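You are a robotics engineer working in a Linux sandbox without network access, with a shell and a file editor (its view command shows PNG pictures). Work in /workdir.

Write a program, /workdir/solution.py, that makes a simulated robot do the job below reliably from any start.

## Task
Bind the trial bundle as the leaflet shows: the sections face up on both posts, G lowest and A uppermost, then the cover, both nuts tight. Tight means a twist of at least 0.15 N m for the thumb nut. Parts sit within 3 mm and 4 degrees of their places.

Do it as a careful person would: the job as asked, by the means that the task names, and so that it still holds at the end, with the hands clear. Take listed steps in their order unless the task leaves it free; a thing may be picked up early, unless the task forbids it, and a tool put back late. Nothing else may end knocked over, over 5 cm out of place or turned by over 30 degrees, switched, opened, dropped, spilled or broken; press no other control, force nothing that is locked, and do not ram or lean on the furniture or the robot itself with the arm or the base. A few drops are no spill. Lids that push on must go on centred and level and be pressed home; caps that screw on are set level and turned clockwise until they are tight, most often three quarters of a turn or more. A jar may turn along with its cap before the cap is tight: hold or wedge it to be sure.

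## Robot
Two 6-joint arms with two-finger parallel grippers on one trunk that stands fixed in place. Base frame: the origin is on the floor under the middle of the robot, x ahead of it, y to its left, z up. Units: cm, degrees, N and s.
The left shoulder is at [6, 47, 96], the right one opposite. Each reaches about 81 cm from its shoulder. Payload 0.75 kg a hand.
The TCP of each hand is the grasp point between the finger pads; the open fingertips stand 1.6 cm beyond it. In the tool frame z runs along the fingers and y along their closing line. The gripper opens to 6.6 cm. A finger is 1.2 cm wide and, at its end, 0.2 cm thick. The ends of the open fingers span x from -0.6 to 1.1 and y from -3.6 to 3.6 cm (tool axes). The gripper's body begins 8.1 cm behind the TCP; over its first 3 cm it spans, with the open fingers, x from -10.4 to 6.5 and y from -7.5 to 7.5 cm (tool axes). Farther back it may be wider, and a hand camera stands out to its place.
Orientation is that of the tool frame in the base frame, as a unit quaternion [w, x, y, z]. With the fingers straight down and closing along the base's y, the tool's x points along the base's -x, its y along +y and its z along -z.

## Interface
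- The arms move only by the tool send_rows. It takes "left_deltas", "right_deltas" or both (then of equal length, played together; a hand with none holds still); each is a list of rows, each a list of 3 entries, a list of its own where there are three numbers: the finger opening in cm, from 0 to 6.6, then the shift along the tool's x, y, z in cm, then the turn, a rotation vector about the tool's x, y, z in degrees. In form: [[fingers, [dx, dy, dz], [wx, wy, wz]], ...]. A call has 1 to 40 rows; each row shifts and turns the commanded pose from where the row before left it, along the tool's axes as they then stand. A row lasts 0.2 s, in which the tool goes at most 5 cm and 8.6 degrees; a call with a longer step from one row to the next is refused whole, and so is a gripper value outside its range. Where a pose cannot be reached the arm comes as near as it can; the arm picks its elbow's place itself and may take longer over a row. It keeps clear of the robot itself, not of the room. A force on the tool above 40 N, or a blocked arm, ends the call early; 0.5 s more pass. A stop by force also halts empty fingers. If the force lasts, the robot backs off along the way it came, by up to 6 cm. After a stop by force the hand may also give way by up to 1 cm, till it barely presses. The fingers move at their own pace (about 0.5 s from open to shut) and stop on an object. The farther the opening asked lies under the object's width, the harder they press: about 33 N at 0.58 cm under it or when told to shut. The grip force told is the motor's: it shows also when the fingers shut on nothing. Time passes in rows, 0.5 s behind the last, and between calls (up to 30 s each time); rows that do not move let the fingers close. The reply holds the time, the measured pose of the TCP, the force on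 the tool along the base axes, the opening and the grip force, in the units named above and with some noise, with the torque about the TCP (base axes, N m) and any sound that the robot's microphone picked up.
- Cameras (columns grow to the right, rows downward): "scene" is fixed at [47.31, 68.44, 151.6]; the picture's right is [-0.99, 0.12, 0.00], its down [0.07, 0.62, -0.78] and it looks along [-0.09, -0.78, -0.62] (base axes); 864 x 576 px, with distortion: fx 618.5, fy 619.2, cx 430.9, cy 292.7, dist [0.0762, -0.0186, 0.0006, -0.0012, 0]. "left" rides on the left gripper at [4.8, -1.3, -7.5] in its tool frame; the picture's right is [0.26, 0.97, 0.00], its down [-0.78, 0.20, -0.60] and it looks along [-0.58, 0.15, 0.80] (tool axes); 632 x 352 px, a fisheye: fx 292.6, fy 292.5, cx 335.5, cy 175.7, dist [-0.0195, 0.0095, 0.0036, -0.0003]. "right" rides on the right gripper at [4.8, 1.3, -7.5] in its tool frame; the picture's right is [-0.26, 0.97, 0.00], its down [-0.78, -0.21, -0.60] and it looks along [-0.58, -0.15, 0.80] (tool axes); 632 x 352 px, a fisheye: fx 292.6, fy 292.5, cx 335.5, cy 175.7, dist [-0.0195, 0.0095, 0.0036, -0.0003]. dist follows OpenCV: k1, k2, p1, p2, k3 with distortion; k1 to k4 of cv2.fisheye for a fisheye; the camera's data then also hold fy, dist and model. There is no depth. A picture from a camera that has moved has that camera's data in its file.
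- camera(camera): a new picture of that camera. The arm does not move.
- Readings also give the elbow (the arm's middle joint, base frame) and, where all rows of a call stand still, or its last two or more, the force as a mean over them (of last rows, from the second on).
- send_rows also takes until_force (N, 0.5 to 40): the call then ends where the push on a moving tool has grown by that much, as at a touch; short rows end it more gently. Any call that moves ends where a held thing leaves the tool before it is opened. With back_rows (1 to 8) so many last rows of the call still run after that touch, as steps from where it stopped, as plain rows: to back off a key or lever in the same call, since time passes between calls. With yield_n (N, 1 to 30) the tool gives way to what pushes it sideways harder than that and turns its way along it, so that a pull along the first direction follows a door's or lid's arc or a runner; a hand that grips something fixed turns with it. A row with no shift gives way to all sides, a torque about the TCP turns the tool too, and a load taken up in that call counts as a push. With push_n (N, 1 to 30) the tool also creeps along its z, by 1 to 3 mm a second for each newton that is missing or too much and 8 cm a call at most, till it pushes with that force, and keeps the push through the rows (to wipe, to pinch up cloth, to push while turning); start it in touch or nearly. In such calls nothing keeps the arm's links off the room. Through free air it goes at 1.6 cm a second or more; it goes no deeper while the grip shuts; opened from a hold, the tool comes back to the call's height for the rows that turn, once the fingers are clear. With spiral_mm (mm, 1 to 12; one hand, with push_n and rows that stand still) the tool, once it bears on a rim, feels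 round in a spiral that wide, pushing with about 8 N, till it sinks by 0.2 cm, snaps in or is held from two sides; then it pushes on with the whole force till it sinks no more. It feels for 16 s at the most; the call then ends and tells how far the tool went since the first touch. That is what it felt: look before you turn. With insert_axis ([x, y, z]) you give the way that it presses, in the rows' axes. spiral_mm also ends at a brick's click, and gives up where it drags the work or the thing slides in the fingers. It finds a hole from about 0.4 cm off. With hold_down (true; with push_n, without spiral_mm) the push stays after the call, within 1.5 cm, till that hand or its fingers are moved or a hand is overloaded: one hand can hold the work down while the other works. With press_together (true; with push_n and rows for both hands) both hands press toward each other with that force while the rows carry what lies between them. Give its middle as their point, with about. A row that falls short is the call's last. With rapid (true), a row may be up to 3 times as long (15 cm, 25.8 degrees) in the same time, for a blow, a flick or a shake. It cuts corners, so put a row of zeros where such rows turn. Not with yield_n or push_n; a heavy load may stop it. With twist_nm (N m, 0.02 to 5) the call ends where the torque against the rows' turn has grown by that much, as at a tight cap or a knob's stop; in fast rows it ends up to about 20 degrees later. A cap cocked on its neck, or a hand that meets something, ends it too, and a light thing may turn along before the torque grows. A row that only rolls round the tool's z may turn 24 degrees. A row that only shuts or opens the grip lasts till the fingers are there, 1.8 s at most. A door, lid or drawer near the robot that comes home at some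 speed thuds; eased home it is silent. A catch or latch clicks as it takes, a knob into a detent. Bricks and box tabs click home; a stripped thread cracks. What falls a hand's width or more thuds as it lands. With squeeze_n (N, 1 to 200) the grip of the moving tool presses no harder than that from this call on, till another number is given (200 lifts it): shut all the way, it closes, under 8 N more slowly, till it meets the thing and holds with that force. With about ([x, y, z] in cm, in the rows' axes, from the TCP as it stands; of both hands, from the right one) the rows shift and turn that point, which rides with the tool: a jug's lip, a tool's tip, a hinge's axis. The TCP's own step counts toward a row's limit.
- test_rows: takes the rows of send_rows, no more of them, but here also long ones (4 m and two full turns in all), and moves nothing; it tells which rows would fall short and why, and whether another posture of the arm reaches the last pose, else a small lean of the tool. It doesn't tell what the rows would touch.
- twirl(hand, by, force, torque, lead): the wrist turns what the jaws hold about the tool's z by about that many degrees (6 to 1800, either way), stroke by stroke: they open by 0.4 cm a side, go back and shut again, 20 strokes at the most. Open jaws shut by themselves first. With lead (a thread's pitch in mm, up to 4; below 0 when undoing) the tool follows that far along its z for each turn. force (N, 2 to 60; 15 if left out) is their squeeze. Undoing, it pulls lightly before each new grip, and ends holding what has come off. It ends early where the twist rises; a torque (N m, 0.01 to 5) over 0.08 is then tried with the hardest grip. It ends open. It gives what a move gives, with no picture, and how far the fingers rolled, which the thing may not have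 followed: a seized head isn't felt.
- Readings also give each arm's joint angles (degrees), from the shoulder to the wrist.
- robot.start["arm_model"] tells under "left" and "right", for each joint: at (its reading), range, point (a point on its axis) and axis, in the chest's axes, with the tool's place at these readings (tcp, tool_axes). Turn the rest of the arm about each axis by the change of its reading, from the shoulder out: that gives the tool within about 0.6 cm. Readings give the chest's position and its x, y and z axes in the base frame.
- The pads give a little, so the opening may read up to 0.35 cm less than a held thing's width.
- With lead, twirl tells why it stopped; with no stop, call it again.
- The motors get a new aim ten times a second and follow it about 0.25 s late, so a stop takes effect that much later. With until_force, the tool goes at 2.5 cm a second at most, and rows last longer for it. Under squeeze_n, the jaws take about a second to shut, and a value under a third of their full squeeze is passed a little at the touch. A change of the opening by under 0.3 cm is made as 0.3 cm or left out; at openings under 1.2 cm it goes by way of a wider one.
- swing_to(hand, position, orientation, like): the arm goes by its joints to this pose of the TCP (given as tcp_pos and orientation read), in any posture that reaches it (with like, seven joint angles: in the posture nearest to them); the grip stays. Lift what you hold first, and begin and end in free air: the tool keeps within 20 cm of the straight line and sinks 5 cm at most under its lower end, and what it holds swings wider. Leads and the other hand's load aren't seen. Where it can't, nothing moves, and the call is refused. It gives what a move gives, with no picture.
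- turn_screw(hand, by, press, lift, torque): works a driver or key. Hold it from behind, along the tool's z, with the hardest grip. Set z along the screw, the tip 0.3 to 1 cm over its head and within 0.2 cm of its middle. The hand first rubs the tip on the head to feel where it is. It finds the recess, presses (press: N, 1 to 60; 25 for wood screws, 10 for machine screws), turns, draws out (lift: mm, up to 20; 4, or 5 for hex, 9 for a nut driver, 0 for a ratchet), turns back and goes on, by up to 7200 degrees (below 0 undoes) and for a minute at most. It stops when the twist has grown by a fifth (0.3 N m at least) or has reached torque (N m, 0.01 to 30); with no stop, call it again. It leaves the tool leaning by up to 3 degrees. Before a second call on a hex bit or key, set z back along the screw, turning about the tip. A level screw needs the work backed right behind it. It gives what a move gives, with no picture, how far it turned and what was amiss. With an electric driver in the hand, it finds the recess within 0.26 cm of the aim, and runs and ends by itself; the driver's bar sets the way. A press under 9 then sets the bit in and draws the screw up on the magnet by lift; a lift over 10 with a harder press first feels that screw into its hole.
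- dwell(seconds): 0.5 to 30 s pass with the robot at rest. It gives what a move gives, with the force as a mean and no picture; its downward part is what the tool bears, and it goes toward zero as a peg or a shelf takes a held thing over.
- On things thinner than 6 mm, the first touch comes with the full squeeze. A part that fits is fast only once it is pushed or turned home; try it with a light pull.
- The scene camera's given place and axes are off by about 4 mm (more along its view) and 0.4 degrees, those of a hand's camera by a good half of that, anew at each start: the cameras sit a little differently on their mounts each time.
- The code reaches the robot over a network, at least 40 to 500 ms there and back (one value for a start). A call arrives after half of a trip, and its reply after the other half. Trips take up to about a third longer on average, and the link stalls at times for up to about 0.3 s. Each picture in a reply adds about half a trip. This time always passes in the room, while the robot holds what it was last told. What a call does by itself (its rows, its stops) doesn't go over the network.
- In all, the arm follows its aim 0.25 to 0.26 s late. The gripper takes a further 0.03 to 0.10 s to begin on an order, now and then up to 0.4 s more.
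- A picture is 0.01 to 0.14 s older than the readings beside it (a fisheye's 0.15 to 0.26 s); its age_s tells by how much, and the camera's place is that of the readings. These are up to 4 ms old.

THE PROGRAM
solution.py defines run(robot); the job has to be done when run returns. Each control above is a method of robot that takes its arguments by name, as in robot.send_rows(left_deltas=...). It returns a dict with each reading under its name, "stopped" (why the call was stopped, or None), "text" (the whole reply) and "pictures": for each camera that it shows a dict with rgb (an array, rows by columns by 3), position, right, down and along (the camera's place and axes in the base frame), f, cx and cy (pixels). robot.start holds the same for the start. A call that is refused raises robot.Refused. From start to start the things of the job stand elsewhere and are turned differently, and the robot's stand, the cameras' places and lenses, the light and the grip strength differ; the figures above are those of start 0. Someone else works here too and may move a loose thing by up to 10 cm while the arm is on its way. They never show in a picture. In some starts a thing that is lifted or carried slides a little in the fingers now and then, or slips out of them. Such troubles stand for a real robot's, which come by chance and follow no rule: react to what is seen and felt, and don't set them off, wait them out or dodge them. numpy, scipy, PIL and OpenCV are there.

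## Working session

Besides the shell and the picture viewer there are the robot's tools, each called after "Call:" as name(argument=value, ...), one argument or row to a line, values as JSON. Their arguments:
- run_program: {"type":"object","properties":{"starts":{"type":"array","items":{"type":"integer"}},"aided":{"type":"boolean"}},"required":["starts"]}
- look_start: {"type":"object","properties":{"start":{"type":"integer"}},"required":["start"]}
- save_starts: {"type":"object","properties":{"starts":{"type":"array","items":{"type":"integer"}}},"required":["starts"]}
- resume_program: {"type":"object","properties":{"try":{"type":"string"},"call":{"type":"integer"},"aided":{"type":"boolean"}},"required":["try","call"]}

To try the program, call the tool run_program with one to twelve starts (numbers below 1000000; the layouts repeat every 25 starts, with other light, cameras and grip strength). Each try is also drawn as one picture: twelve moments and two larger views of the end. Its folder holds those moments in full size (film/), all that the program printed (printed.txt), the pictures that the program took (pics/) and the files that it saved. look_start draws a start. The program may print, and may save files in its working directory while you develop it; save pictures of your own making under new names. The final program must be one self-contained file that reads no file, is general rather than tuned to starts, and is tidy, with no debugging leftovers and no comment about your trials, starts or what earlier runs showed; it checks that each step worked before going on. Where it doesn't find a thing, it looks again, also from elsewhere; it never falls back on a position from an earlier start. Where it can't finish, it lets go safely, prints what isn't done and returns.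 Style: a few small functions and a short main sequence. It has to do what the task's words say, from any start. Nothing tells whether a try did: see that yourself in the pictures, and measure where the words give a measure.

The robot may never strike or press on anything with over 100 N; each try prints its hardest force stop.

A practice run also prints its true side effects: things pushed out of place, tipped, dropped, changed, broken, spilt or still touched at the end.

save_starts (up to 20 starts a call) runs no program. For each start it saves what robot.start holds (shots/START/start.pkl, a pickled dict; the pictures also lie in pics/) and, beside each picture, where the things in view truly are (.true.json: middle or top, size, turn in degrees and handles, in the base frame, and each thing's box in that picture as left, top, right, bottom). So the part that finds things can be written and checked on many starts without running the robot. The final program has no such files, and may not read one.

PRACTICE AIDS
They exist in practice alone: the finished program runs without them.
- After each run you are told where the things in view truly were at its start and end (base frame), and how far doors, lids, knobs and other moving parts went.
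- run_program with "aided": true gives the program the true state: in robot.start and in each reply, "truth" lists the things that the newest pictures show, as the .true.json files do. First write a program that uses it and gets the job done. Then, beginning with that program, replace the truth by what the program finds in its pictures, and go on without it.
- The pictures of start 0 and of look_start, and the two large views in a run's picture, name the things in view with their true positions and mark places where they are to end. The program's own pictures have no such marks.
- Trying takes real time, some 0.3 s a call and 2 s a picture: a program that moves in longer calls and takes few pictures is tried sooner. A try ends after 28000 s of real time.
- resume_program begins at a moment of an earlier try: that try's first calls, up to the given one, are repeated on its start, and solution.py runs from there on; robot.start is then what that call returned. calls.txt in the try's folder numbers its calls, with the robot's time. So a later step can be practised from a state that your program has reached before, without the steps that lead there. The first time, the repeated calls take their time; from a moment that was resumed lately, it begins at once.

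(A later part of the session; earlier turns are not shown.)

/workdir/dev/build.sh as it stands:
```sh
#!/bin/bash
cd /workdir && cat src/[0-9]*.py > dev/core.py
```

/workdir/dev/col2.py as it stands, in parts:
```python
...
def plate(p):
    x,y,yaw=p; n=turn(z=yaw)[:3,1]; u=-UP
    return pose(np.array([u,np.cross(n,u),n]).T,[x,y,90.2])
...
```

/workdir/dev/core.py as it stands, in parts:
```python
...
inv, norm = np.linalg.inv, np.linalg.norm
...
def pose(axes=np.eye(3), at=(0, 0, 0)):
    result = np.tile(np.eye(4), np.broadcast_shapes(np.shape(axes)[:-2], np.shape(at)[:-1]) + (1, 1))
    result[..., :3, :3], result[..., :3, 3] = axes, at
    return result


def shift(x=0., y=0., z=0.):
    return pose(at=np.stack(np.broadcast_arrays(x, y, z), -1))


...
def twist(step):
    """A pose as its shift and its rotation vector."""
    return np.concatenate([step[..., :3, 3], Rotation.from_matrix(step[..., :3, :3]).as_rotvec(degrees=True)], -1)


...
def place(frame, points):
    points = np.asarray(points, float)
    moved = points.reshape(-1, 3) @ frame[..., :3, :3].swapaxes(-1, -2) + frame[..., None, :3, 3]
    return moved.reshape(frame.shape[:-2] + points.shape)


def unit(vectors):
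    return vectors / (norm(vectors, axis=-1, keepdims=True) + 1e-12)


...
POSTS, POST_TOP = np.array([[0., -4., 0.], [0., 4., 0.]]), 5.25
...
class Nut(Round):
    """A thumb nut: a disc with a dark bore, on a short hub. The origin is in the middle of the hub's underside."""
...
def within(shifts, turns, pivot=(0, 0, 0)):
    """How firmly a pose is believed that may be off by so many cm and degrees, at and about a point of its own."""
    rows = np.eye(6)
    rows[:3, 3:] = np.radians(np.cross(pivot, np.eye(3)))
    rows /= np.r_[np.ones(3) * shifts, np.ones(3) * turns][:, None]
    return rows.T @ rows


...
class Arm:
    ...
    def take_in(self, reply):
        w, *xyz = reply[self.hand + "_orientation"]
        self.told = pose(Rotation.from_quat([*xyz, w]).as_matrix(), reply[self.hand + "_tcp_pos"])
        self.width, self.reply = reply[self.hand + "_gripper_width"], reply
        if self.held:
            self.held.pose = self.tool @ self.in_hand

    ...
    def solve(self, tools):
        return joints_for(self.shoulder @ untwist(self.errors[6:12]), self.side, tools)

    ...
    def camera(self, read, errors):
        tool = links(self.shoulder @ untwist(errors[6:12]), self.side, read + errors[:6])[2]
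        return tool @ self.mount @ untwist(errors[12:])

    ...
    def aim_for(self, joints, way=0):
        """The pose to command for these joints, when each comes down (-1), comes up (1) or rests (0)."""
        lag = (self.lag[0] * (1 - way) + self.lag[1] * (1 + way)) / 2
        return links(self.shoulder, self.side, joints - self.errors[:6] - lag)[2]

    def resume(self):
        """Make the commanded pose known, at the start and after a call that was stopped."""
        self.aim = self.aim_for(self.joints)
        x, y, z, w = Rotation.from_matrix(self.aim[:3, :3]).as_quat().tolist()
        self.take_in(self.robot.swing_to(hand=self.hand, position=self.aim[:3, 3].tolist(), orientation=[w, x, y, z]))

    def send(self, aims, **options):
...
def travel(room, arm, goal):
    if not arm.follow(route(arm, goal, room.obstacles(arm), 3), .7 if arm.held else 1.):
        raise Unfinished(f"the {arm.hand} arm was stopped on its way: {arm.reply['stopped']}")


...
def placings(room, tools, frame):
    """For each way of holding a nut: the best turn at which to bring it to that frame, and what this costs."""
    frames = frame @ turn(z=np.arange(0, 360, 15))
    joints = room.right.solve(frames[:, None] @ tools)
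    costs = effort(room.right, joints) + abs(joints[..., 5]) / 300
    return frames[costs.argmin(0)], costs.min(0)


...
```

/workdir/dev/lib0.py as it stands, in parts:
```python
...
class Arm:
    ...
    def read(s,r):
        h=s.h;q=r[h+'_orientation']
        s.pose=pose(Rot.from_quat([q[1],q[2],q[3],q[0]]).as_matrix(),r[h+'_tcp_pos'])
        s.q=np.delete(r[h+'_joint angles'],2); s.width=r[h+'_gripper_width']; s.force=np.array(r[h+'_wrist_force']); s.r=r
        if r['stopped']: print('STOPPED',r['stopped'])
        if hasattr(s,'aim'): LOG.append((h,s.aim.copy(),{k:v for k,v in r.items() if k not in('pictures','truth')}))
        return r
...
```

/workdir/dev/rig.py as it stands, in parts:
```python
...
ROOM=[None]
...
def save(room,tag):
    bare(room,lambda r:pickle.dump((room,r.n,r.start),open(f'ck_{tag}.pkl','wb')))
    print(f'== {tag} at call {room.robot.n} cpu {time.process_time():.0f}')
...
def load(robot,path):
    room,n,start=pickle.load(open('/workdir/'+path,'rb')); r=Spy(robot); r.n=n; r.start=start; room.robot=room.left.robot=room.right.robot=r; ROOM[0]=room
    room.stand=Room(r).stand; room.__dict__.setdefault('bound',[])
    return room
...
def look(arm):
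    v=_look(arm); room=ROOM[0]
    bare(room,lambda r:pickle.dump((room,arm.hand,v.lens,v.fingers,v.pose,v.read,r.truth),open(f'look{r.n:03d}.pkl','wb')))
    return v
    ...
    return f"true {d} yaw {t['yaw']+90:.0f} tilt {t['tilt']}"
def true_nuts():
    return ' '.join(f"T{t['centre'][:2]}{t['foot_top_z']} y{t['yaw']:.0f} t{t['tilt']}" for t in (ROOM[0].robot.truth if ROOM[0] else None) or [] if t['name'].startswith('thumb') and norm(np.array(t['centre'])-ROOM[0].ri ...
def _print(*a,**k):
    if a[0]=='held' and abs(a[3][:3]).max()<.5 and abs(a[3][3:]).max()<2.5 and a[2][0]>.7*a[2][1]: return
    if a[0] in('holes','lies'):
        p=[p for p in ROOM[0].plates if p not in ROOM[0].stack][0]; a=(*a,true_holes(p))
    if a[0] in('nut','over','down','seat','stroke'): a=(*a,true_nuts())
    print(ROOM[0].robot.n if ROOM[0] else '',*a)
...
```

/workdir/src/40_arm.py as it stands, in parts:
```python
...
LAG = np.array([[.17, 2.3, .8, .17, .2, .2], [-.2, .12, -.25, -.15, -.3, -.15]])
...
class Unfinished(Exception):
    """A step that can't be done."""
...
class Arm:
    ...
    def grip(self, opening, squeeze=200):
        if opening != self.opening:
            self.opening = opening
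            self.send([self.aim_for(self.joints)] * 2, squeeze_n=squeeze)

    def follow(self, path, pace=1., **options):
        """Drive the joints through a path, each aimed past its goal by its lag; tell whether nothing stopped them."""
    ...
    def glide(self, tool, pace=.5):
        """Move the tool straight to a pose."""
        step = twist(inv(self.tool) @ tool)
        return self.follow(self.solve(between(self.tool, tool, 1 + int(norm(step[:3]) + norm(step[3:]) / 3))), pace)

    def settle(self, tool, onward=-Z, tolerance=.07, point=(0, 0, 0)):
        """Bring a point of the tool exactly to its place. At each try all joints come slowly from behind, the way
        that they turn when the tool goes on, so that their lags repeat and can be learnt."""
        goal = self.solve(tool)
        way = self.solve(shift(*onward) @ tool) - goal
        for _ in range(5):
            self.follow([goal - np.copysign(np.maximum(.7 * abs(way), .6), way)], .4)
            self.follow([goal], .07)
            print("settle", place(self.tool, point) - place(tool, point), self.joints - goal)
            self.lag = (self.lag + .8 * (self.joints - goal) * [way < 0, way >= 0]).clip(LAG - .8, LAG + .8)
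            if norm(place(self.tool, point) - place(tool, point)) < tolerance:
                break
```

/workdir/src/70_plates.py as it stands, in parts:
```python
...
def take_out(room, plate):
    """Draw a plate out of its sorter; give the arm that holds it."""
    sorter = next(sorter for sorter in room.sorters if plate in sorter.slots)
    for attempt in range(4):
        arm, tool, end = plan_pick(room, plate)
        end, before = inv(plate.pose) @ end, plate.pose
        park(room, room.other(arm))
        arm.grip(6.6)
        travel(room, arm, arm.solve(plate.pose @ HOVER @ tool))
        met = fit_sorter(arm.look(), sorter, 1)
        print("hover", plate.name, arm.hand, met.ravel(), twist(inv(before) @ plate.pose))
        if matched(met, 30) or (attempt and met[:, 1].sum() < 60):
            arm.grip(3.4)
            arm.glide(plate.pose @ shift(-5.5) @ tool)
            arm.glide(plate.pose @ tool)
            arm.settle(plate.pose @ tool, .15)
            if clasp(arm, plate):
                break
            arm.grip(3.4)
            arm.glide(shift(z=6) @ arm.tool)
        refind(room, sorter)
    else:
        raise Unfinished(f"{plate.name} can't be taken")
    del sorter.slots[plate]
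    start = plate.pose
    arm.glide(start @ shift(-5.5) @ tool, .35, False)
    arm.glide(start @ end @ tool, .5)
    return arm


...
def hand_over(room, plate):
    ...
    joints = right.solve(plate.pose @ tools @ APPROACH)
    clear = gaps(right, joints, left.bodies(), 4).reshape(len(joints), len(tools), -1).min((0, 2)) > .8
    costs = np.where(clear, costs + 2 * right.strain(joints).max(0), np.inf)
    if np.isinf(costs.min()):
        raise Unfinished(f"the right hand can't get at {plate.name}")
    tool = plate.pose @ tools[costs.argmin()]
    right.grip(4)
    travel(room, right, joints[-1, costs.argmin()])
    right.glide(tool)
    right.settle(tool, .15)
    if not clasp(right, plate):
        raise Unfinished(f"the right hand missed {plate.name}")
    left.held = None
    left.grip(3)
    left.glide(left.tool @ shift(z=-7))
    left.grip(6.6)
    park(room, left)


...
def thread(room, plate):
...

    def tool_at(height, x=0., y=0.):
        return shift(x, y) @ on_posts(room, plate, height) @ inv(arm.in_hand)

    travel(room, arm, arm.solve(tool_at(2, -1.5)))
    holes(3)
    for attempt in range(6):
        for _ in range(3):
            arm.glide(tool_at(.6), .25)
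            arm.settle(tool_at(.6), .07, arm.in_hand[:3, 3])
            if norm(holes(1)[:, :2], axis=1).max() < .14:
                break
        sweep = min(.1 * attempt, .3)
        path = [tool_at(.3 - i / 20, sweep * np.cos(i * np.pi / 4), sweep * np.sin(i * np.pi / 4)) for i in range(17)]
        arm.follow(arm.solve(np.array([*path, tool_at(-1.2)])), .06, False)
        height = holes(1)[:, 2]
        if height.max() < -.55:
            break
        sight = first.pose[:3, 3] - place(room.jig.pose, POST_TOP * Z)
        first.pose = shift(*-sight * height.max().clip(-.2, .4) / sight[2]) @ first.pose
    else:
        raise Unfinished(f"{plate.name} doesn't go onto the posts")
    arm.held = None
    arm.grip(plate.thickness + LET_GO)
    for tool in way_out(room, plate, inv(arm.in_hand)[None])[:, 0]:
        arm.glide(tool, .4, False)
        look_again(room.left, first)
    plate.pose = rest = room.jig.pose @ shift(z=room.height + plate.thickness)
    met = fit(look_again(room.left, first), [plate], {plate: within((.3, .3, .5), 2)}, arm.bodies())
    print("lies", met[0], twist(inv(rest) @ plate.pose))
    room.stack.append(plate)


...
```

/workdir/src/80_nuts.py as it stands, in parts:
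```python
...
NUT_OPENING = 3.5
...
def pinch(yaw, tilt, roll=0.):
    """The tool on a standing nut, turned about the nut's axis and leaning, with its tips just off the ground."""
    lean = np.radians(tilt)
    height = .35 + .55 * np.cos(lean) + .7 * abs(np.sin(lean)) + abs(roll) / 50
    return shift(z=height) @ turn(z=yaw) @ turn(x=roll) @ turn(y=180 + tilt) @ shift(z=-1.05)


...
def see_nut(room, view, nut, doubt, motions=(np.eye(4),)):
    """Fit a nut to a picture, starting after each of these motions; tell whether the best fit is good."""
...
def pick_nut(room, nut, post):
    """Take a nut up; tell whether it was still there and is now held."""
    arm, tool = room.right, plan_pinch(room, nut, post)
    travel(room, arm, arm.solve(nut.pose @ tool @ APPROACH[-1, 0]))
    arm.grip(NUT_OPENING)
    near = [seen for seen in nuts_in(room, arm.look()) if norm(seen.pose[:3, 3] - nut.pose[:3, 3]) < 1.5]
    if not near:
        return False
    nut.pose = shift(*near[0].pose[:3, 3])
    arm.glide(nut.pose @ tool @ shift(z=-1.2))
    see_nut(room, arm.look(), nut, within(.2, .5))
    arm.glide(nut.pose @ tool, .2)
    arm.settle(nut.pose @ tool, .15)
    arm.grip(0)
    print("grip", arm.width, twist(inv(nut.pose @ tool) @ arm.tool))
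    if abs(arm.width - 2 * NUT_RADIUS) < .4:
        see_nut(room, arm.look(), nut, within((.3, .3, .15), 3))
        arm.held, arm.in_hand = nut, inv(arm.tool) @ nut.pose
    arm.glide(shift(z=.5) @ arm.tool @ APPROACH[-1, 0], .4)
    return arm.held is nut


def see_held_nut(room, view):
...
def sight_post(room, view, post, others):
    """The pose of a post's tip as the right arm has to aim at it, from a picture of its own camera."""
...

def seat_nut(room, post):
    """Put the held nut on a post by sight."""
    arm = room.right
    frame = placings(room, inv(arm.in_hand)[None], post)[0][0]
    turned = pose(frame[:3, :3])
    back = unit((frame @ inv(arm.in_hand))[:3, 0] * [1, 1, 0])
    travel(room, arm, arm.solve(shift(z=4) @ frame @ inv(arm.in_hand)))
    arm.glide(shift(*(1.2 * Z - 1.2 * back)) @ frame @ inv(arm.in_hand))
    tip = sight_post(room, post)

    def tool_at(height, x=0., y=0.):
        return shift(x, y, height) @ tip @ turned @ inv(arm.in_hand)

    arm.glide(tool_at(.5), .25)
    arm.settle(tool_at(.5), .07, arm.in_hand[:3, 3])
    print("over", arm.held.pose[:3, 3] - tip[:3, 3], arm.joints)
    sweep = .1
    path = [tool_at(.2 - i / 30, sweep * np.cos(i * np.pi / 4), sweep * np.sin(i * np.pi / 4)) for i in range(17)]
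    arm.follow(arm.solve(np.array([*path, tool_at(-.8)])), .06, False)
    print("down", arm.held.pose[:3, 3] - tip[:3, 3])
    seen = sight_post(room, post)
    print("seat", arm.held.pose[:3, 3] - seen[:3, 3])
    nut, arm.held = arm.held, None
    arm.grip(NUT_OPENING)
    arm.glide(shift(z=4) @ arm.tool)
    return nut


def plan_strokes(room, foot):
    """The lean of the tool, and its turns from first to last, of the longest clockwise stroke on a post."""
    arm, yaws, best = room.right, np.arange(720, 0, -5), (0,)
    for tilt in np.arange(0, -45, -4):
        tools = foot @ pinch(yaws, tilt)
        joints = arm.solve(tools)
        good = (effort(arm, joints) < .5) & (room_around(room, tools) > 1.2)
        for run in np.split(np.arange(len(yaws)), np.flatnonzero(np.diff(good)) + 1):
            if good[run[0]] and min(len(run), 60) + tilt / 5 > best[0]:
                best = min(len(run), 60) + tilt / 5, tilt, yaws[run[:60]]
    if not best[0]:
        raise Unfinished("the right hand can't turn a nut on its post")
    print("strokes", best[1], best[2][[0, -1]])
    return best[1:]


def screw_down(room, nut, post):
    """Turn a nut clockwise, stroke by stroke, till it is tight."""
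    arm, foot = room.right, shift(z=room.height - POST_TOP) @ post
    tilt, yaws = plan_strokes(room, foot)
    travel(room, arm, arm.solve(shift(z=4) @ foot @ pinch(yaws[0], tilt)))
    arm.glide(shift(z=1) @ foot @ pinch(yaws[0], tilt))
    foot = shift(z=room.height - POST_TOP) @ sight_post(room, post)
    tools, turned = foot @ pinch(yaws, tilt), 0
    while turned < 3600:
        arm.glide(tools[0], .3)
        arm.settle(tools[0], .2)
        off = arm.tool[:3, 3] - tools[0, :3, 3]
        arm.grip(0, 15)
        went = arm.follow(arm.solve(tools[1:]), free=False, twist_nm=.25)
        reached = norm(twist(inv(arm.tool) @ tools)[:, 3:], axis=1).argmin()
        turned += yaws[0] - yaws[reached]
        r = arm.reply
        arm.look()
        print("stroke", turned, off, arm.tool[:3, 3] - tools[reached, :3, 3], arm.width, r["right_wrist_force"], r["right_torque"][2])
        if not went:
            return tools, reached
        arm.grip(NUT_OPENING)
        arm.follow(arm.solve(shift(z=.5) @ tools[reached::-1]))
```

Call:
resume_program(
  try="runs/020_start2",
  call=444,
  aided=true,
)

```text
start 2: the program ran to its end; ended at 863 s after 86 calls; force stops 0; side effects: tb nut1 is still touched; picture: runs/021_start2/film.png
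truly, at the start (base frame, cm): costs section middle [45.7, 8.5, 83.5], turned -164.0 degrees; exhibits section middle [41.9, -36.2, 83.5], turned -11.0 degrees; letters section middle [42.6, 19.1, 83.5], turned -164.0 degrees; reports section middle [39.7, -47.0, 83.5], turned -11.0 degrees; statements section middle [47.2, 3.2, 83.5], turned -164.0 degrees; orders section middle [40.8, -41.6, 83.5], turned -11.0 degrees; pleadings section middle [44.2, 13.8, 83.5], turned -164.0 degrees; front cover middle [38.6, -52.4, 83.1], turned -11.0 degrees; thumb nut middle [40.4, -6.1, 74.6], turned -70.0 degrees; thumb nut middle [40.5, -21.3, 74.6], turned -74.0 degrees; back board middle [53.5, -20.0, 82.7], turned -90.0 degrees; paper sorter middle [44.9, 11.2, 76.5], turned -74.0 degrees; paper sorter middle [40.3, -44.3, 76.5], turned -101.0 degrees
truly, at the end (base frame, cm): costs section middle [52.7, -20.1, 80.7], turned -90.0 degrees; exhibits section middle [52.8, -20.2, 81.2], turned -90.0 degrees; letters section middle [52.8, -20.1, 81.8], turned -90.0 degrees; reports section middle [52.7, -20.1, 82.5], turned -90.0 degrees; statements section middle [52.7, -20.1, 83.1], turned -90.0 degrees; orders section middle [52.7, -20.1, 83.7], turned -90.0 degrees; pleadings section middle [52.6, -20.1, 84.1], turned -90.0 degrees; front cover middle [53.4, -20.2, 84.5], turned -90.0 degrees; thumb nut middle [40.4, -6.1, 74.6], turned -70.0 degrees; thumb nut middle [59.5, -24.1, 85.9], turned -42.0 degrees; back board middle [53.4, -20.1, 83.0], turned -90.0 degrees; leaflet middle [77.0, -27.4, 87.3], turned -100.0 degrees; paper sorter middle [40.3, -44.3, 76.5], turned -101.0 degrees; paper sorter middle [44.6, 11.7, 76.5], turned -75.0 degrees
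0.53  0.26]
475 settle [-0.36 -0.11 -1.04] [ 0.04  0.87  0.23 -0.03  0.26 -0.14]
478 nut 0 [35 42] [ 59.45 -23.15  84.69] [ 0.02 -0.01  1.  ] T[59.8, -24.1][84.8, 86.1] y-42 t0
478 down (0.12, 0) [-0.05 -0.01 -0.89] [-0.13 -0.02 -0.96] [-7.5, -2.7, 12.3] T[59.8, -24.1][84.8, 86.1] y-42 t0
482 nut 0 [34 42] [ 59.36 -23.08  85.07] [0.03 0.02 1.  ] T[59.8, -24.0][85.1, 86.4] y-42 t1
482 post [32 68  1  4  0  0] [0.26 0.09 0.22] [-0.05 -0.35 -0.07 -0.07 -0.07  0.22]
484 settle [-0.21 -0.17 -1.19] [-0.05  1.14  0.04 -0.07  0.08  0.01]
486 settle [-0.22 -0.15 -1.18] [-0.03  1.13  0.04 -0.08  0.08  0.04]
488 settle [-0.23 -0.16 -1.13] [-0.04  1.07  0.04 -0.06  0.16 -0.08]
490 settle [-0.23 -0.08 -1.08] [0.   0.99 0.12 0.01 0.01 0.15]
492 settle [-0.22 -0.14 -1.07] [-0.03  1.07 -0.08 -0.08  0.28 -0.05]
495 nut 30 [39 43] [ 59.4  -23.13  84.73] [ 0.02 -0.02  1.  ] T[59.8, -24.0][84.8, 86.1] y-42 t0
495 down (0, 0.15) [-0.01  0.1  -0.97] [-0.21  0.03 -0.94] [-10.3, -3.3, 8.6] T[59.8, -24.0][84.8, 86.1] y-42 t0
499 nut 10 [36 42] [ 59.56 -23.    84.99] [-0.    0.02  1.  ] T[59.8, -23.9][85.1, 86.5] y-42 t2
499 post [31 64  2  4  0  0] [0.3  0.07 0.26] [-0.03 -0.42 -0.07 -0.18 -0.07  0.28]
501 settle [-0.03  0.09 -1.18] [-0.04  1.39 -0.35  0.42 -0.22 -0.09]
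503 settle [-0.09  0.06 -1.1 ] [ 0.13  1.31 -0.41 -0.13  0.06  0.32]
505 settle [-0.12  0.01 -1.1 ] [ 0.12  1.43 -0.66 -0.21  0.45  0.14]
507 settle [-0.17  0.02 -1.3 ] [-0.03  1.12  0.38  0.37 -0.66 -0.36]
509 settle [-0.19 -0.   -1.24] [ 0.09  1.05  0.37 -0.05 -0.54 -0.19]
512 nut 0 [41 42] [ 59.32 -23.17  84.67] [0.01 0.   1.  ] T[59.7, -24.1][84.8, 86.1] y-42 t0
512 down (-0.2, 0) [-0.3   0.03 -1.05] [-0.33  0.02 -1.04] [3.2, 1.1, 13.7] T[59.7, -24.1][84.8, 86.1] y-42 t0
516 nut 0 [38 45] [ 59.4  -22.99  85.31] [0.02 0.03 1.  ] T[59.8, -23.9][85.3, 86.7] y-41 t2
516 post [28 67  1  4  0  0] [ 0.21 -0.1   0.29] [ 0.13 -0.34  0.07  0.06 -0.18 -0.07]
518 settle [-0.35  0.12 -1.24] [ 0.25  1.32 -0.21 -0.06  0.37  0.43]
520 settle [-0.36  0.14 -1.23] [ 0.27  1.03  0.33 -0.03 -0.2   0.02]
522 settle [-0.38  0.11 -1.13] [ 0.25  1.    0.19 -0.03  0.09  0.03]
524 settle [-0.45  0.1  -1.06] [ 0.25  0.94  0.14  0.03  0.36 -0.42]
526 settle [-0.29  0.14 -0.95] [0.21 0.92 0.03 0.05 0.09 0.1 ]
529 nut 10 [36 42] [ 59.58 -23.12  84.54] [-0.01  0.    1.  ] T[59.8, -24.1][84.8, 86.1] y-42 t0
529 down (0, 0) [-0.08  0.17 -0.98] [ 0.02  0.23 -1.2 ] [-0.3, 0.1, 12.8] T[59.8, -24.1][84.8, 86.1] y-42 t0
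== seated at call 529 cpu 12
```

```bash
cd /workdir; head -20 runs/021_start2/printed.txt | cut -c1-200
```

```text
448 nut 0 [32 43] [ 60.11 -22.95  86.09] [0.   0.01 1.  ] T[60.4, -23.8][86.2, 87.5] y-29 t1
448 post [59 78 29 30  0  0] [-0.13  0.07  0.04] [-0.09  0.03  0.1  -0.07 -0.2  -0.17]
450 settle [-0.08 -0.1  -0.12] [ 0.02 -0.07  0.34 -0.23 -0.14  0.22]
452 settle [ 0.01 -0.02  0.11] [ 0.02 -0.16  0.08 -0.11 -0.03 -0.05]
454 settle [-0.1  -0.01  0.09] [ 0.05 -0.11 -0.03 -0.07  0.36 -0.02]
456 settle [-0.05  0.03 -0.06] [-0.05 -0.15  0.44  0.33 -0.44 -0.34]
458 settle [-0.09 -0.1  -0.5 ] [-0.03  0.75 -0.56 -0.11  0.74  0.3 ]
461 nut 5 [29 41] [ 59.22 -23.19  84.8 ] [-0.01  0.02  1.  ] T[59.6, -24.0][84.8, 86.1] y-40 t0
461 down (0, 0) [ 0.11  0.03 -0.86] [ 0.   -0.01 -0.69] [2.0, -0.2, 10.8] T[59.6, -24.0][84.8, 86.1] y-40 t0
== seated at call 461 cpu 3
465 nut 0 [34 42] [ 59.32 -22.91  85.23] [0.04 0.02 1.  ] T[59.8, -23.8][85.2, 86.5] y-41 t2
465 post [28 71  1  5  0  0] [0.23 0.12 0.2 ] [-0.07 -0.32 -0.06 -0.08 -0.17 -0.08]
467 settle [-0.38 -0.02 -1.1 ] [ 0.08  0.92  0.26  0.13  0.18 -0.44]
469 settle [-0.39 -0.09 -1.12] [ 0.08  0.94  0.25 -0.05  0.26  0.12]
471 settle [-0.36 -0.05 -1.  ] [ 0.09  0.98 -0.06 -0.03  0.56 -0.18]
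473 settle [-0.37 -0.01 -0.95] [ 0.1   0.91 -0.02  0.03  0.53  0.26]
475 settle [-0.36 -0.11 -1.04] [ 0.04  0.87  0.23 -0.03  0.26 -0.14]
478 nut 0 [35 42] [ 59.45 -23.15  84.69] [ 0.02 -0.01  1.  ] T[59.8, -24.1][84.8, 86.1] y-42 t0
478 down (0.12, 0) [-0.05 -0.01 -0.89] [-0.13 -0.02 -0.96] [-7.5, -2.7, 12.3] T[59.8, -24.1][84.8, 86.1] y-42 t0
482 nut 0 [34 42] [ 59.36 -23.08  85.07] [0.03 0.02 1.  ] T[59.8, -24.0][85.1, 86.4] y-42 t1
```

```bash
cd /workdir; cat > solution.py <<'EOF'
import sys; sys.path.insert(0,'/workdir/dev')
from rig import *
def run(robot):
    room=load(robot,'runs/020_start2/ck_picked.pkl'); arm=room.right; arm.lag=LAG.copy()
    arm.held=Nut(arm.held.pose)
    try:
        post=room.jig.pose@shift(0,-4,POST_TOP)
        frame = placings(room, inv(arm.in_hand)[None], post)[0][0]
        tool=shift(z=4) @ frame @ inv(arm.in_hand)
        travel(room, arm, arm.solve(tool))
        goal=arm.solve(tool); way=arm.solve(shift(z=-1)@tool)-goal; sg=np.sign(way); print(way)
        raw=lambda:np.delete(arm.reply['right_joint angles'],2)
        for name,back,rows,pre in ('A',.7,4,0),('B',.7,1,0),('C',2,10,0),('D',.7,4,2),('E',2,3,0):
            E=[];S=[]
            for k in range(6):
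                start=goal-sg*np.maximum(back*abs(way),back)
                arm.send([arm.aim_for(start,-sg)]); S.append(arm.joints-start)
                arm.send([arm.aim_for(start,sg*(i+1)/pre) for i in range(pre)]+[arm.aim_for(q,sg) for q in np.linspace(start,goal,rows+1)[1:]])
                E.append(np.r_[arm.tool[:3,3]-tool[:3,3],arm.joints-goal,raw()])
            E=np.array(E); print(name,'start',np.mean(S,0),'\n mean',E[:,:9].mean(0),'\n sd',E.std(0))
        start=goal-sg*2; arm.send([arm.aim_for(start,-sg)]); q0=raw()
        for q in np.linspace(start,goal,11):
            arm.send([arm.aim_for(q,sg)]); print(raw()-q0-(q-start))
    except Exception: traceback.print_exc(file=sys.stdout)
EOF
```

```text
(no output)
```

Call:
resume_program(
  try="runs/020_start2",
  call=444,
)

```text
start 2: the program ran to its end; ended at 843 s after 73 calls; force stops 0; side effects: tb nut1 is still touched; picture: runs/022_start2/film.png
truly, at the start (base frame, cm): costs section middle [45.7, 8.5, 83.5], turned -164.0 degrees; exhibits section middle [41.9, -36.2, 83.5], turned -11.0 degrees; letters section middle [42.6, 19.1, 83.5], turned -164.0 degrees; reports section middle [39.7, -47.0, 83.5], turned -11.0 degrees; statements section middle [47.2, 3.2, 83.5], turned -164.0 degrees; orders section middle [40.8, -41.6, 83.5], turned -11.0 degrees; pleadings section middle [44.2, 13.8, 83.5], turned -164.0 degrees; front cover middle [38.6, -52.4, 83.1], turned -11.0 degrees; thumb nut middle [40.4, -6.1, 74.6], turned -70.0 degrees; thumb nut middle [40.5, -21.3, 74.6], turned -74.0 degrees; back board middle [53.5, -20.0, 82.7], turned -90.0 degrees; paper sorter middle [44.9, 11.2, 76.5], turned -74.0 degrees; paper sorter middle [40.3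, -44.3, 76.5], turned -101.0 degrees
truly, at the end (base frame, cm): costs section middle [52.7, -20.1, 80.5], turned -90.0 degrees; exhibits section middle [52.7, -20.1, 81.0], turned -90.0 degrees; letters section middle [52.7, -20.0, 81.6], turned -90.0 degrees; reports section middle [52.7, -20.0, 82.2], turned -90.0 degrees; statements section middle [52.6, -20.0, 82.8], turned -90.0 degrees; orders section middle [52.7, -20.0, 83.4], turned -90.0 degrees; pleadings section middle [52.7, -20.0, 83.8], turned -90.0 degrees; front cover middle [53.4, -20.1, 84.2], turned -90.0 degrees; thumb nut middle [40.4, -6.1, 74.6], turned -70.0 degrees; thumb nut middle [59.3, -24.1, 90.1], turned -30.0 degrees; back board middle [53.4, -20.0, 82.7], turned -90.0 degrees; leaflet middle [77.0, -27.4, 87.3], turned -100.0 degrees; paper sorter middle [40.3, -44.3, 76.5], turned -101.0 degrees; paper sorter middle [44.6, 11.7, 76.5], turned -75.0 degrees
[ 0.    0.45  1.14  0.02 -1.59 -0.05]
A start [ 0.06  0.34  0.54 -0.09 -0.09 -0.06] 
 mean [-0.17 -0.12 -0.32 -0.02 -0.04  0.61 -0.06 -0.17 -0.03] 
 sd [0.03 0.04 0.09 0.04 0.19 0.27 0.13 0.21 0.16 0.04 0.19 0.25 0.2  0.2  0.14]
B start [-0.09  0.15  0.93 -0.03 -0.24 -0.26] 
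 mean [-0.24 -0.19 -0.16 -0.1  -0.48  1.12  0.08 -0.44 -0.31] 
 sd [0.04 0.07 0.08 0.08 0.16 0.3  0.07 0.25 0.13 0.07 0.18 0.36 0.06 0.27 0.11]
C start [-0.06  0.33  0.4   0.03  0.12 -0.26] 
 mean [-0.13 -0.08 -0.19  0.   -0.11  0.52 -0.09 -0.19 -0.1 ] 
 sd [0.03 0.05 0.03 0.07 0.18 0.34 0.15 0.29 0.23 0.07 0.16 0.34 0.12 0.26 0.18]
D start [-0.01  0.42  0.08  0.07  0.45 -0.15] 
 mean [-0.19 -0.04 -0.19  0.09 -0.01  0.3  -0.18  0.18  0.05] 
 sd [0.06 0.04 0.14 0.04 0.09 0.23 0.17 0.14 0.13 0.05 0.11 0.26 0.14 0.17 0.11]
E start [ 0.1   0.17  0.31  0.03  0.38 -0.17] 
 mean [-0.28  0.04 -0.01  0.15 -0.18  0.26 -0.05  0.43  0.05] 
 sd [0.05 0.05 0.04 0.07 0.1  0.17 0.08 0.12 0.1  0.07 0.11 0.18 0.11 0.15 0.07]
[ 0.  -0.1  0.   0.2 -0.1 -0.1]
[ 0.  -0.3  0.2 -0.  -0.3  0.1]
[-0.1 -0.5  0.7  0.1 -0.7  0.1]
[ 0.  -0.7  0.5  0.1 -0.3 -0.2]
[ 0.1 -0.7  0.3 -0.1 -0.1 -0. ]
[-0.1 -0.6  0.1  0.3 -0.1 -0.1]
[-0.1 -0.8  0.3  0.2 -0.2  0. ]
[-0.1 -0.5  0.3  0.2 -0.2 -0.1]
[ 0.  -0.6  0.1  0.  -0.1  0.1]
[ 0.  -0.8  0.4 -0.1 -0.3  0.2]
[-0.1 -0.6  0.3  0.2 -0.2  0. ]
```

```bash
cd /workdir
python - <<'EOF'
def sub(f,a,b,n=1):
    s=open(f).read(); assert s.count(a)==n,(f,a,s.count(a)); open(f,'w').write(s.replace(a,b))
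s=open('src/40_arm.py').read()
a=s.index('    def settle(self')
s=s[:a]+'''    def settle(self, tool, tolerance, onward=-Z, point=(0, 0, 0)):
        """Bring a point of the tool exactly to its place. At each try all joints come from 2 cm behind, the way
        that they turn when the tool goes on, so that their lags repeat and can be learnt."""
        goal = self.solve(tool)
        way = self.solve(shift(*onward) @ tool) - goal
        for _ in range(4):
            self.follow([goal - np.copysign(np.maximum(2 * abs(way), [.5, 1, 1.2, .8, .8, .8]), way)], .5)
            self.follow([goal], .13)
            miss = place(self.tool, point) - place(tool, point)
            print("settle", miss)
            self.lag = (self.lag + .8 * (self.joints - goal) * [way < 0, way >= 0]).clip(LAG - 1, LAG + 1)
            if norm(miss - .5 * (miss @ onward) * onward) < tolerance:
                break
'''
open('src/40_arm.py','w').write(s)
f='src/70_plates.py'
sub(f,'''            arm.glide(plate.pose @ tool)
            arm.settle(plate.pose @ tool, .15)
''','''            arm.settle(plate.pose @ tool, .25, (plate.pose @ tool)[:3, 2])
''')
sub(f,', .35, False)',', .35)')
sub(f,'''    right.glide(tool)
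    right.settle(tool, .15)
''','''    right.settle(tool, .2, tool[:3, 2])
''')
sub(f,'''            arm.glide(tool_at(.6), .25)
            arm.settle(tool_at(.6), .07, arm.in_hand[:3, 3])
''','''            arm.settle(tool_at(.6), .08, point=arm.in_hand[:3, 3])
''')
sub(f,', .06, False)',', .06)')
sub(f,', .4, False)',', .4)')
f='src/80_nuts.py'
sub(f,'''    arm.glide(nut.pose @ tool @ shift(z=-1.2))
    see_nut(room, arm.look(), nut, within(.2, .5))
    arm.glide(nut.pose @ tool, .2)
    arm.settle(nut.pose @ tool, .15)
''','''    arm.settle(nut.pose @ tool, .2, (nut.pose @ tool)[:3, 2])
''')
s=open(f).read()
a=s.index('def seat_nut'); b=s.index('def plan_strokes')
s=s[:a]+'''def seat_nut(room, post):
    """Put the held nut on a post by sight."""
    arm, nut = room.right, room.right.held
    frame = placings(room, inv(arm.in_hand)[None], post)[0][0]
    aside = unit((frame @ inv(arm.in_hand))[:3, 0] * [-1, -1, 0])
    travel(room, arm, arm.solve(shift(z=4) @ frame @ inv(arm.in_hand)))
    for attempt in range(6):
        arm.glide(shift(*(aside + Z)) @ frame @ inv(arm.in_hand))
        view = arm.look()
        see_held_nut(room, view)
        tip = sight_post(room, view, post, [nut])
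        arm.settle(shift(z=.45) @ tip @ pose(frame[:3, :3]) @ inv(arm.in_hand), .07, point=arm.in_hand[:3, 3])
        arm.glide(shift(z=tip[2, 3] - .8 - nut.pose[2, 3]) @ arm.tool, .07)
        see_held_nut(room, arm.look())
        off = nut.pose[:3, 3] - tip[:3, 3]
        print("seat", off)
        if off[2] < -.4 and norm(off[:2]) < .35:
            break
        arm.glide(shift(z=2) @ arm.tool, .2)
    arm.held = None
    arm.grip(NUT_OPENING)
    arm.glide(shift(z=4) @ arm.tool)
    return nut


'''+s[b:]
a=s.index('def screw_down')
s=s[:a]+'''def screw_down(room, nut, post):
    """Turn a nut clockwise, stroke by stroke, till it is tight."""
    arm, foot = room.right, shift(z=room.height - POST_TOP) @ post
    tilt, yaws = plan_strokes(room, foot)
    travel(room, arm, arm.solve(shift(z=4) @ foot @ pinch(yaws[0], tilt)))
    arm.glide(shift(z=2) @ foot @ pinch(yaws[0], tilt))
    view = arm.look()
    see_nut(room, view, nut, within(.4, .5))
    sight_post(room, view, post, [nut])
    foot = shift(*nut.pose[:2, 3], nut.pose[2, 3] - .45)
    tools, turned = foot @ pinch(yaws, tilt), 0
    while turned < 2600:
        arm.settle(tools[0], .25)
        arm.grip(0, 15)
        if abs(arm.width - 2.2) > .3:
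            raise Unfinished("no nut")
        went = arm.follow(arm.solve(tools[1:]), twist_nm=.25)
        reached = norm(twist(inv(arm.tool) @ tools)[:, 3:], axis=1).argmin()
        turned += yaws[0] - yaws[reached]
        r = arm.reply
        arm.look()
        print("stroke", turned, arm.tool[:3, 3] - tools[reached, :3, 3], arm.width, r["right_wrist_force"], r["right_torque"][2])
        if not went:
            return tools, reached
        arm.grip(NUT_OPENING)
        arm.follow(arm.solve(shift(z=1.5) @ tools[reached::-1]))
'''
open(f,'w').write(s)
sub('dev/rig.py',"    if a[0]=='held' and","    if a[0] in QUIET:\n        with open('quiet.txt','a') as o: print(ROOM[0].robot.n,*a,file=o)\n        return\n    if a[0]=='held' and")
sub('dev/rig.py',"def true_nuts():","QUIET=['settle']\ndef true_nuts():")
EOF
dev/build.sh; cat > solution.py <<'EOF'
import sys; sys.path.insert(0,'/workdir/dev')
from rig import *
def run(robot):
    room=load(robot,'runs/020_start2/ck_picked.pkl'); arm=room.right; arm.lag=LAG.copy()
    arm.held=Nut(arm.held.pose)
    try:
        post=room.jig.pose@shift(0,-4,POST_TOP)
        nut=seat_nut(room,post); save(room,'seated')
        tools,reached=screw_down(room,nut,post); print(arm.reply['stopped']); save(room,'tight')
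    except Exception: traceback.print_exc(file=sys.stdout)
EOF
```

```text
(no output)
```

Call:
resume_program(
  try="runs/020_start2",
  call=444,
  aided=true,
)

```text
start 2: the program ran to its end; ended at 1045 s after 145 calls; force stops 0; side effects: tb nut1 is still touched; picture: runs/023_start2/film.png
truly, at the start (base frame, cm): costs section middle [45.7, 8.5, 83.5], turned -164.0 degrees; exhibits section middle [41.9, -36.2, 83.5], turned -11.0 degrees; letters section middle [42.6, 19.1, 83.5], turned -164.0 degrees; reports section middle [39.7, -47.0, 83.5], turned -11.0 degrees; statements section middle [47.2, 3.2, 83.5], turned -164.0 degrees; orders section middle [40.8, -41.6, 83.5], turned -11.0 degrees; pleadings section middle [44.2, 13.8, 83.5], turned -164.0 degrees; front cover middle [38.6, -52.4, 83.1], turned -11.0 degrees; thumb nut middle [40.4, -6.1, 74.6], turned -70.0 degrees; thumb nut middle [40.5, -21.3, 74.6], turned -74.0 degrees; back board middle [53.5, -20.0, 82.7], turned -90.0 degrees; paper sorter middle [44.9, 11.2, 76.5], turned -74.0 degrees; paper sorter middle [40.3, -44.3, 76.5], turned -101.0 degrees
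truly, at the end (base frame, cm): costs section middle [52.8, -20.1, 80.5], turned -90.0 degrees; exhibits section middle [52.8, -20.2, 81.0], turned -90.0 degrees; letters section middle [52.9, -20.0, 81.6], turned -90.0 degrees; reports section middle [52.8, -20.0, 82.2], turned -90.0 degrees; statements section middle [52.8, -20.0, 82.8], turned -90.0 degrees; orders section middle [52.9, -20.0, 83.4], turned -90.0 degrees; pleadings section middle [52.8, -20.1, 83.8], turned -90.0 degrees; front cover middle [53.6, -20.0, 84.2], turned -90.0 degrees; thumb nut middle [40.4, -6.1, 74.6], turned -70.0 degrees; thumb nut middle [59.8, -24.1, 85.0], turned -68.0 degrees; back board middle [53.6, -20.1, 82.7], turned -90.0 degrees; leaflet middle [77.0, -27.4, 87.3], turned -100.0 degrees; paper sorter middle [40.3, -44.3, 76.5], turned -101.0 degrees; paper sorter middle [44.6, 11.7, 76.5], turned -75.0 degrees
448 nut 0 [30 43] [ 60.16 -22.92  86.3 ] [0.01 0.01 1.  ] T[60.5, -23.8][86.4, 87.8] y-29 t1
448 post [62 78 33 33  0  0] [-0.14  0.08  0.04] [-0.1   0.04  0.11 -0.03 -0.16 -0.19]
455 nut 0 [36 43] [ 59.22 -23.11  84.7 ] [ 0.01 -0.01  1.  ] T[59.6, -24.0][84.8, 86.1] y-34 t0
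455 seat [ 0.02  0.07 -0.79] T[59.6, -24.0][84.8, 86.1] y-34 t0
== seated at call 457 cpu 2
457 strokes -16 [460 305]
461 nut 0 [53 54] [ 59.2  -23.23  84.7 ] [ 0.01 -0.01  1.  ] T[59.6, -24.0][84.8, 86.1] y-34 t0
461 post [112 127  19  19  46  46] [-0.16  0.02  0.03] [-0.14 -0.03 -0.01  0.04  0.08 -0.18]
467 stroke 155 [-0.03  0.07 -0.08] 2.22 [-8.9, -5.5, -0.2] 0.09 T[59.6, -24.1][84.8, 86.1] y172 t0
475 stroke 310 [-0.01  0.03 -0.15] 2.06 [-10.2, -6.0, -0.5] 0.11 T[59.6, -24.1][84.7, 86.0] y13 t0
483 stroke 465 [-0.05  0.1   0.06] 2.06 [-9.5, -4.8, 0.1] 0.07 T[59.6, -24.1][84.7, 86.0] y-125 t0
491 stroke 620 [-0.06  0.16 -0.23] 2.06 [-11.4, -5.8, 0.6] 0.06 T[59.6, -24.1][84.7, 86.0] y100 t0
499 stroke 775 [ 0.11 -0.13  0.02] 2.22 [-11.5, -6.8, 0.2] 0.05 T[59.6, -24.1][84.6, 85.9] y-54 t0
507 stroke 930 [ 0.03 -0.   -0.22] 2.06 [-9.1, -7.0, -0.4] 0.07 T[59.6, -24.1][84.6, 85.9] y149 t0
515 stroke 1085 [-0.06  0.13 -0.06] 2.06 [-10.1, -5.9, 0.0] 0.12 T[59.6, -24.1][84.6, 85.9] y10 t0
523 stroke 1240 [ 0.13 -0.13  0.24] 2.22 [-11.0, -6.3, 0.0] 0.06 T[59.6, -24.1][84.5, 85.8] y-144 t0
531 stroke 1395 [ 0.02  0.03 -0.01] 2.06 [-10.8, -6.7, 0.4] 0.07 T[59.6, -24.1][84.5, 85.8] y58 t0
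539 stroke 1550 [-0.04  0.1   0.06] 2.06 [-12.3, -6.0, 0.7] 0.08 T[59.6, -24.1][84.5, 85.8] y-79 t0
547 stroke 1705 [-0.13  0.25 -0.23] 2.06 [-10.0, -4.7, -0.7] 0.12 T[59.6, -24.1][84.4, 85.7] y144 t0
555 stroke 1860 [ 0.03  0.01 -0.02] 2.22 [-9.9, -6.7, 0.5] 0.07 T[59.6, -24.1][84.4, 85.7] y-10 t0
565 stroke 2015 [ 0.06  0.   -0.06] 2.06 [-10.3, -6.3, 0.3] 0.05 T[59.6, -24.1][84.4, 85.7] y-168 t0
573 stroke 2170 [-0.09  0.18 -0.19] 2.06 [-10.5, -5.7, 0.5] 0.16 T[59.6, -24.1][84.3, 85.6] y56 t0
581 stroke 2325 [-0.42  0.62  0.11] 1.86 [-15.8, -5.1, -0.4] 0.15 T[59.6, -24.1][84.3, 85.6] y-43 t0
  STOP 587 send_rows stopped in row 24 (right hand): the held thing left the tool; the commanded pose is now the measured one
589 stroke 2480 [-0.66  1.16  0.23] 0.0 [-9.6, -4.2, -0.9] 0.05 T[59.8, -24.1][84.3, 85.6] y-68 t0
None
== tight at call 589 cpu 4
```

```bash
cd /workdir
cat > solution.py <<'EOF'
import sys; sys.path.insert(0,'/workdir/dev')
from rig import *
P=core.print
def run(robot):
    room=load(robot,'runs/020_start2/ck_picked.pkl'); arm=room.right; arm.lag=LAG.copy()
    arm.held=Nut(arm.held.pose); QUIET.extend(['nut','post'])
    try:
        post=room.jig.pose@shift(0,-4,POST_TOP)
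        nut=seat_nut(room,post)
        foot = shift(z=room.height - POST_TOP) @ post
        tilt, yaws = plan_strokes(room, foot)
        travel(room, arm, arm.solve(shift(z=4) @ foot @ pinch(yaws[0], tilt)))
        arm.glide(shift(z=2) @ foot @ pinch(yaws[0], tilt))
        see_nut(room, arm.look(), nut, within(.4, .5))
        foot = shift(*nut.pose[:2, 3], nut.pose[2, 3] - .45)
        tools, turned = foot @ pinch(yaws, tilt), 0
        for k in range(20):
            arm.settle(tools[0], .25); arm.grip(0)
            if turned<2000:
                went = arm.follow(arm.solve(tools[1:]), twist_nm=.12)
                reached = norm(twist(inv(arm.tool) @ tools)[:, 3:], axis=1).argmin()
                turned += yaws[0] - yaws[reached]
                if not went: print(turned,arm.reply['right_torque'])
            else:
                for reached in range(3,len(tools),3):
                    arm.follow(arm.solve(tools[reached-2:reached+1]),.5); turned+=15
                    arm.take_in(room.robot.dwell(seconds=.5)); r=arm.reply; room.robot.camera(camera='right')
                    P('stroke',turned,arm.tool[:3,3]-tools[reached,:3,3],arm.width,r['right_grasp_force'],r['right_torque'],[l for l in r['text'].split('\n') if 'sound' in l or 'hear' in l])
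                    if arm.width<1.9: return
                if turned>2500: return
            arm.grip(NUT_OPENING)
            arm.follow(arm.solve(shift(z=1.5) @ tools[reached::-1]))
    except Exception: traceback.print_exc(file=sys.stdout)
EOF
```

```text
(no output)
```

Call:
resume_program(
  try="runs/020_start2",
  call=444,
  aided=true,
)

```text
start 2: the program ran to its end; ended at 1057 s after 165 calls; force stops 0; side effects: tb nut1 is still touched; picture: runs/024_start2/film.png
truly, at the start (base frame, cm): costs section middle [45.7, 8.5, 83.5], turned -164.0 degrees; exhibits section middle [41.9, -36.2, 83.5], turned -11.0 degrees; letters section middle [42.6, 19.1, 83.5], turned -164.0 degrees; reports section middle [39.7, -47.0, 83.5], turned -11.0 degrees; statements section middle [47.2, 3.2, 83.5], turned -164.0 degrees; orders section middle [40.8, -41.6, 83.5], turned -11.0 degrees; pleadings section middle [44.2, 13.8, 83.5], turned -164.0 degrees; front cover middle [38.6, -52.4, 83.1], turned -11.0 degrees; thumb nut middle [40.4, -6.1, 74.6], turned -70.0 degrees; thumb nut middle [40.5, -21.3, 74.6], turned -74.0 degrees; back board middle [53.5, -20.0, 82.7], turned -90.0 degrees; paper sorter middle [44.9, 11.2, 76.5], turned -74.0 degrees; paper sorter middle [40.3, -44.3, 76.5], turned -101.0 degrees
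truly, at the end (base frame, cm): costs section middle [52.9, -20.1, 80.5], turned -90.0 degrees; exhibits section middle [52.9, -20.2, 81.0], turned -90.0 degrees; letters section middle [52.9, -20.0, 81.6], turned -90.0 degrees; reports section middle [52.9, -20.0, 82.2], turned -90.0 degrees; statements section middle [52.9, -20.0, 82.8], turned -90.0 degrees; orders section middle [52.9, -20.0, 83.4], turned -90.0 degrees; pleadings section middle [53.0, -20.1, 83.8], turned -90.0 degrees; front cover middle [53.6, -20.0, 84.2], turned -90.0 degrees; thumb nut middle [40.4, -6.1, 74.6], turned -70.0 degrees; thumb nut middle [59.8, -24.1, 85.0], turned -87.0 degrees; back board middle [53.6, -20.1, 82.7], turned -90.0 degrees; leaflet middle [77.0, -27.4, 87.3], turned -100.0 degrees; paper sorter middle [40.3, -44.3, 76.5], turned -101.0 degrees; paper sorter middle [44.6, 11.7, 76.5], turned -75.0 degrees
457 seat [ 0.01  0.05 -0.72] T[59.6, -24.0][84.9, 86.2] y-32 t1
459 strokes -16 [460 305]
547 stroke 2030 [ 0.02  0.1  -0.16] 2.18 22.2 [0.04, 0.03, 0.05] [] T[59.6, -24.1][84.3, 85.7] y136 t0
550 stroke 2045 [ 0.07  0.11 -0.16] 2.18 22.0 [0.05, 0.22, 0.1] [] T[59.6, -24.1][84.3, 85.6] y121 t0
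553 stroke 2060 [ 0.12  0.08 -0.15] 2.18 21.6 [-0.01, 0.13, 0.05] [] T[59.6, -24.1][84.3, 85.6] y106 t0
556 stroke 2075 [ 0.17  0.03 -0.13] 2.18 21.6 [0.0, 0.15, 0.08] [] T[59.6, -24.1][84.3, 85.6] y92 t0
559 stroke 2090 [ 0.02 -0.05 -0.14] 2.06 22.6 [0.0, 0.22, -0.03] [] T[59.6, -24.1][84.3, 85.6] y89 t0
562 stroke 2105 [-0.03 -0.08 -0.14] 2.05 22.1 [-0.01, -0.11, 0.05] [] T[59.6, -24.1][84.3, 85.6] y76 t0
565 stroke 2120 [-0.02 -0.06 -0.16] 2.04 21.4 [0.2, -0.26, 0.06] [] T[59.6, -24.1][84.3, 85.6] y61 t0
568 stroke 2135 [-0.01 -0.05 -0.15] 2.04 22.1 [0.18, -0.2, 0.04] [] T[59.6, -24.1][84.3, 85.6] y46 t0
571 stroke 2150 [-0.02 -0.03 -0.14] 2.04 21.8 [0.13, -0.26, 0.11] [] T[59.6, -24.1][84.3, 85.6] y32 t0
574 stroke 2165 [ 0.01 -0.03 -0.18] 2.04 21.5 [0.14, -0.19, 0.11] [] T[59.6, -24.1][84.3, 85.6] y17 t0
582 stroke 2180 [ 0.02 -0.14 -0.21] 2.05 21.4 [0.01, 0.09, 0.1] [] T[59.6, -24.1][84.3, 85.6] y15 t0
585 stroke 2195 [-0.   -0.16 -0.2 ] 2.05 21.7 [-0.11, 0.1, 0.15] [] T[59.6, -24.1][84.3, 85.6] y2 t0
588 stroke 2210 [-0.02 -0.15 -0.19] 2.04 21.2 [0.01, 0.18, 0.09] [] T[59.6, -24.1][84.3, 85.6] y-12 t0
591 stroke 2225 [-0.05 -0.15 -0.17] 2.04 22.4 [0.2, 0.05, 0.09] [] T[59.6, -24.1][84.3, 85.6] y-27 t0
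594 stroke 2240 [-0.06 -0.09 -0.19] 2.04 22.1 [0.02, 0.23, 0.07] [] T[59.6, -24.1][84.3, 85.6] y-42 t0
597 stroke 2255 [-0.11 -0.11 -0.19] 2.05 21.8 [0.13, -0.23, 0.1] [] T[59.6, -24.1][84.3, 85.6] y-54 t0
600 stroke 2270 [-0.12 -0.07 -0.21] 2.05 21.7 [0.09, -0.15, 0.11] [] T[59.6, -24.1][84.3, 85.6] y-69 t0
603 stroke 2285 [-0.17 -0.02 -0.18] 2.06 21.9 [0.09, -0.16, 0.15] [] T[59.6, -24.1][84.3, 85.6] y-81 t0
606 stroke 2300 [-0.28  0.11 -0.21] 2.14 21.5 [0.18, -0.11, 0.14] [] T[59.6, -24.1][84.3, 85.6] y-86 t0
  STOP 607 send_rows stopped in row 5 (right hand): the held thing left the tool; the commanded pose is now the measured one
609 stroke 2315 [-0.88  1.   -0.23] 0.0 14.8 [0.1, -0.1, 0.02] [] T[59.8, -24.1][84.3, 85.6] y-87 t0
```

```bash
cd /workdir; grep -h "right_grasp_force" runs/015_start2/replies.txt runs/006_start4/*.txt 2>/dev/null | sort | uniq -c | sort -k3 -n -r | head -3; grep -n "^#57[3-6]" runs/024_start2/replies.txt; sed -n '572,576p' runs/024_start2/calls.txt; cat > solution.py <<'EOF'
import sys; sys.path.insert(0,'/workdir/dev')
from rig import *
P=core.print
def run(robot):
    room=load(robot,'runs/023_start2/ck_tight.pkl'); arm=room.right; room.robot.n=574
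    arm.take_in(robot.start); arm.opening=0; arm.aim=arm.told; arm.resume()
    try:
        yaws=np.arange(460,300,-5); tilt=-16
        foot=shift(*(arm.tool@inv(pinch(305,tilt)))[:3,3]); foot[2,3]+=.15; print(foot[:3,3])
        tools=foot@pinch(yaws,tilt); reached=len(tools)-1
        for T in .06,.1,.1,.14,.18,.18,.22,.26,.3,.35,.4:
            arm.grip(NUT_OPENING)
            arm.follow(arm.solve(shift(z=1.5) @ tools[reached::-1]))
            arm.settle(tools[0], .2); arm.grip(0); w=arm.width
            went=arm.follow(arm.solve(tools[1:]),.4,twist_nm=T); r=arm.reply
            reached = norm(twist(inv(arm.tool) @ tools)[:, 3:], axis=1).argmin()
            room.robot.camera(camera='right')
            P('stroke',T,yaws[0]-yaws[reached],arm.tool[:3,3]-tools[reached,:3,3],w,arm.width,r['right_torque'][2])
            if arm.width<1.9: break
    except Exception: traceback.print_exc(file=sys.stdout)
EOF
```

```text
      2 right_grasp_force: 22.8
      1 right_grasp_force: 22.7
      5 right_grasp_force: 22.5
2473:#573 run<<module><_run_code dwell {'seconds': 0.5}
2495:#574 run<<module><_run_code camera {'camera': 'right'}
2497:#575 send<grip<run send_rows {'right_deltas': 2, 'squeeze_n': 200}
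2518:#576 send<follow<run send_rows {'right_deltas': 24}
572 1018.7 s send_rows
573 1019.8 s dwell
574 1019.9 s camera
575 1020.9 s send_rows
576 1026.3 s send_rows
```

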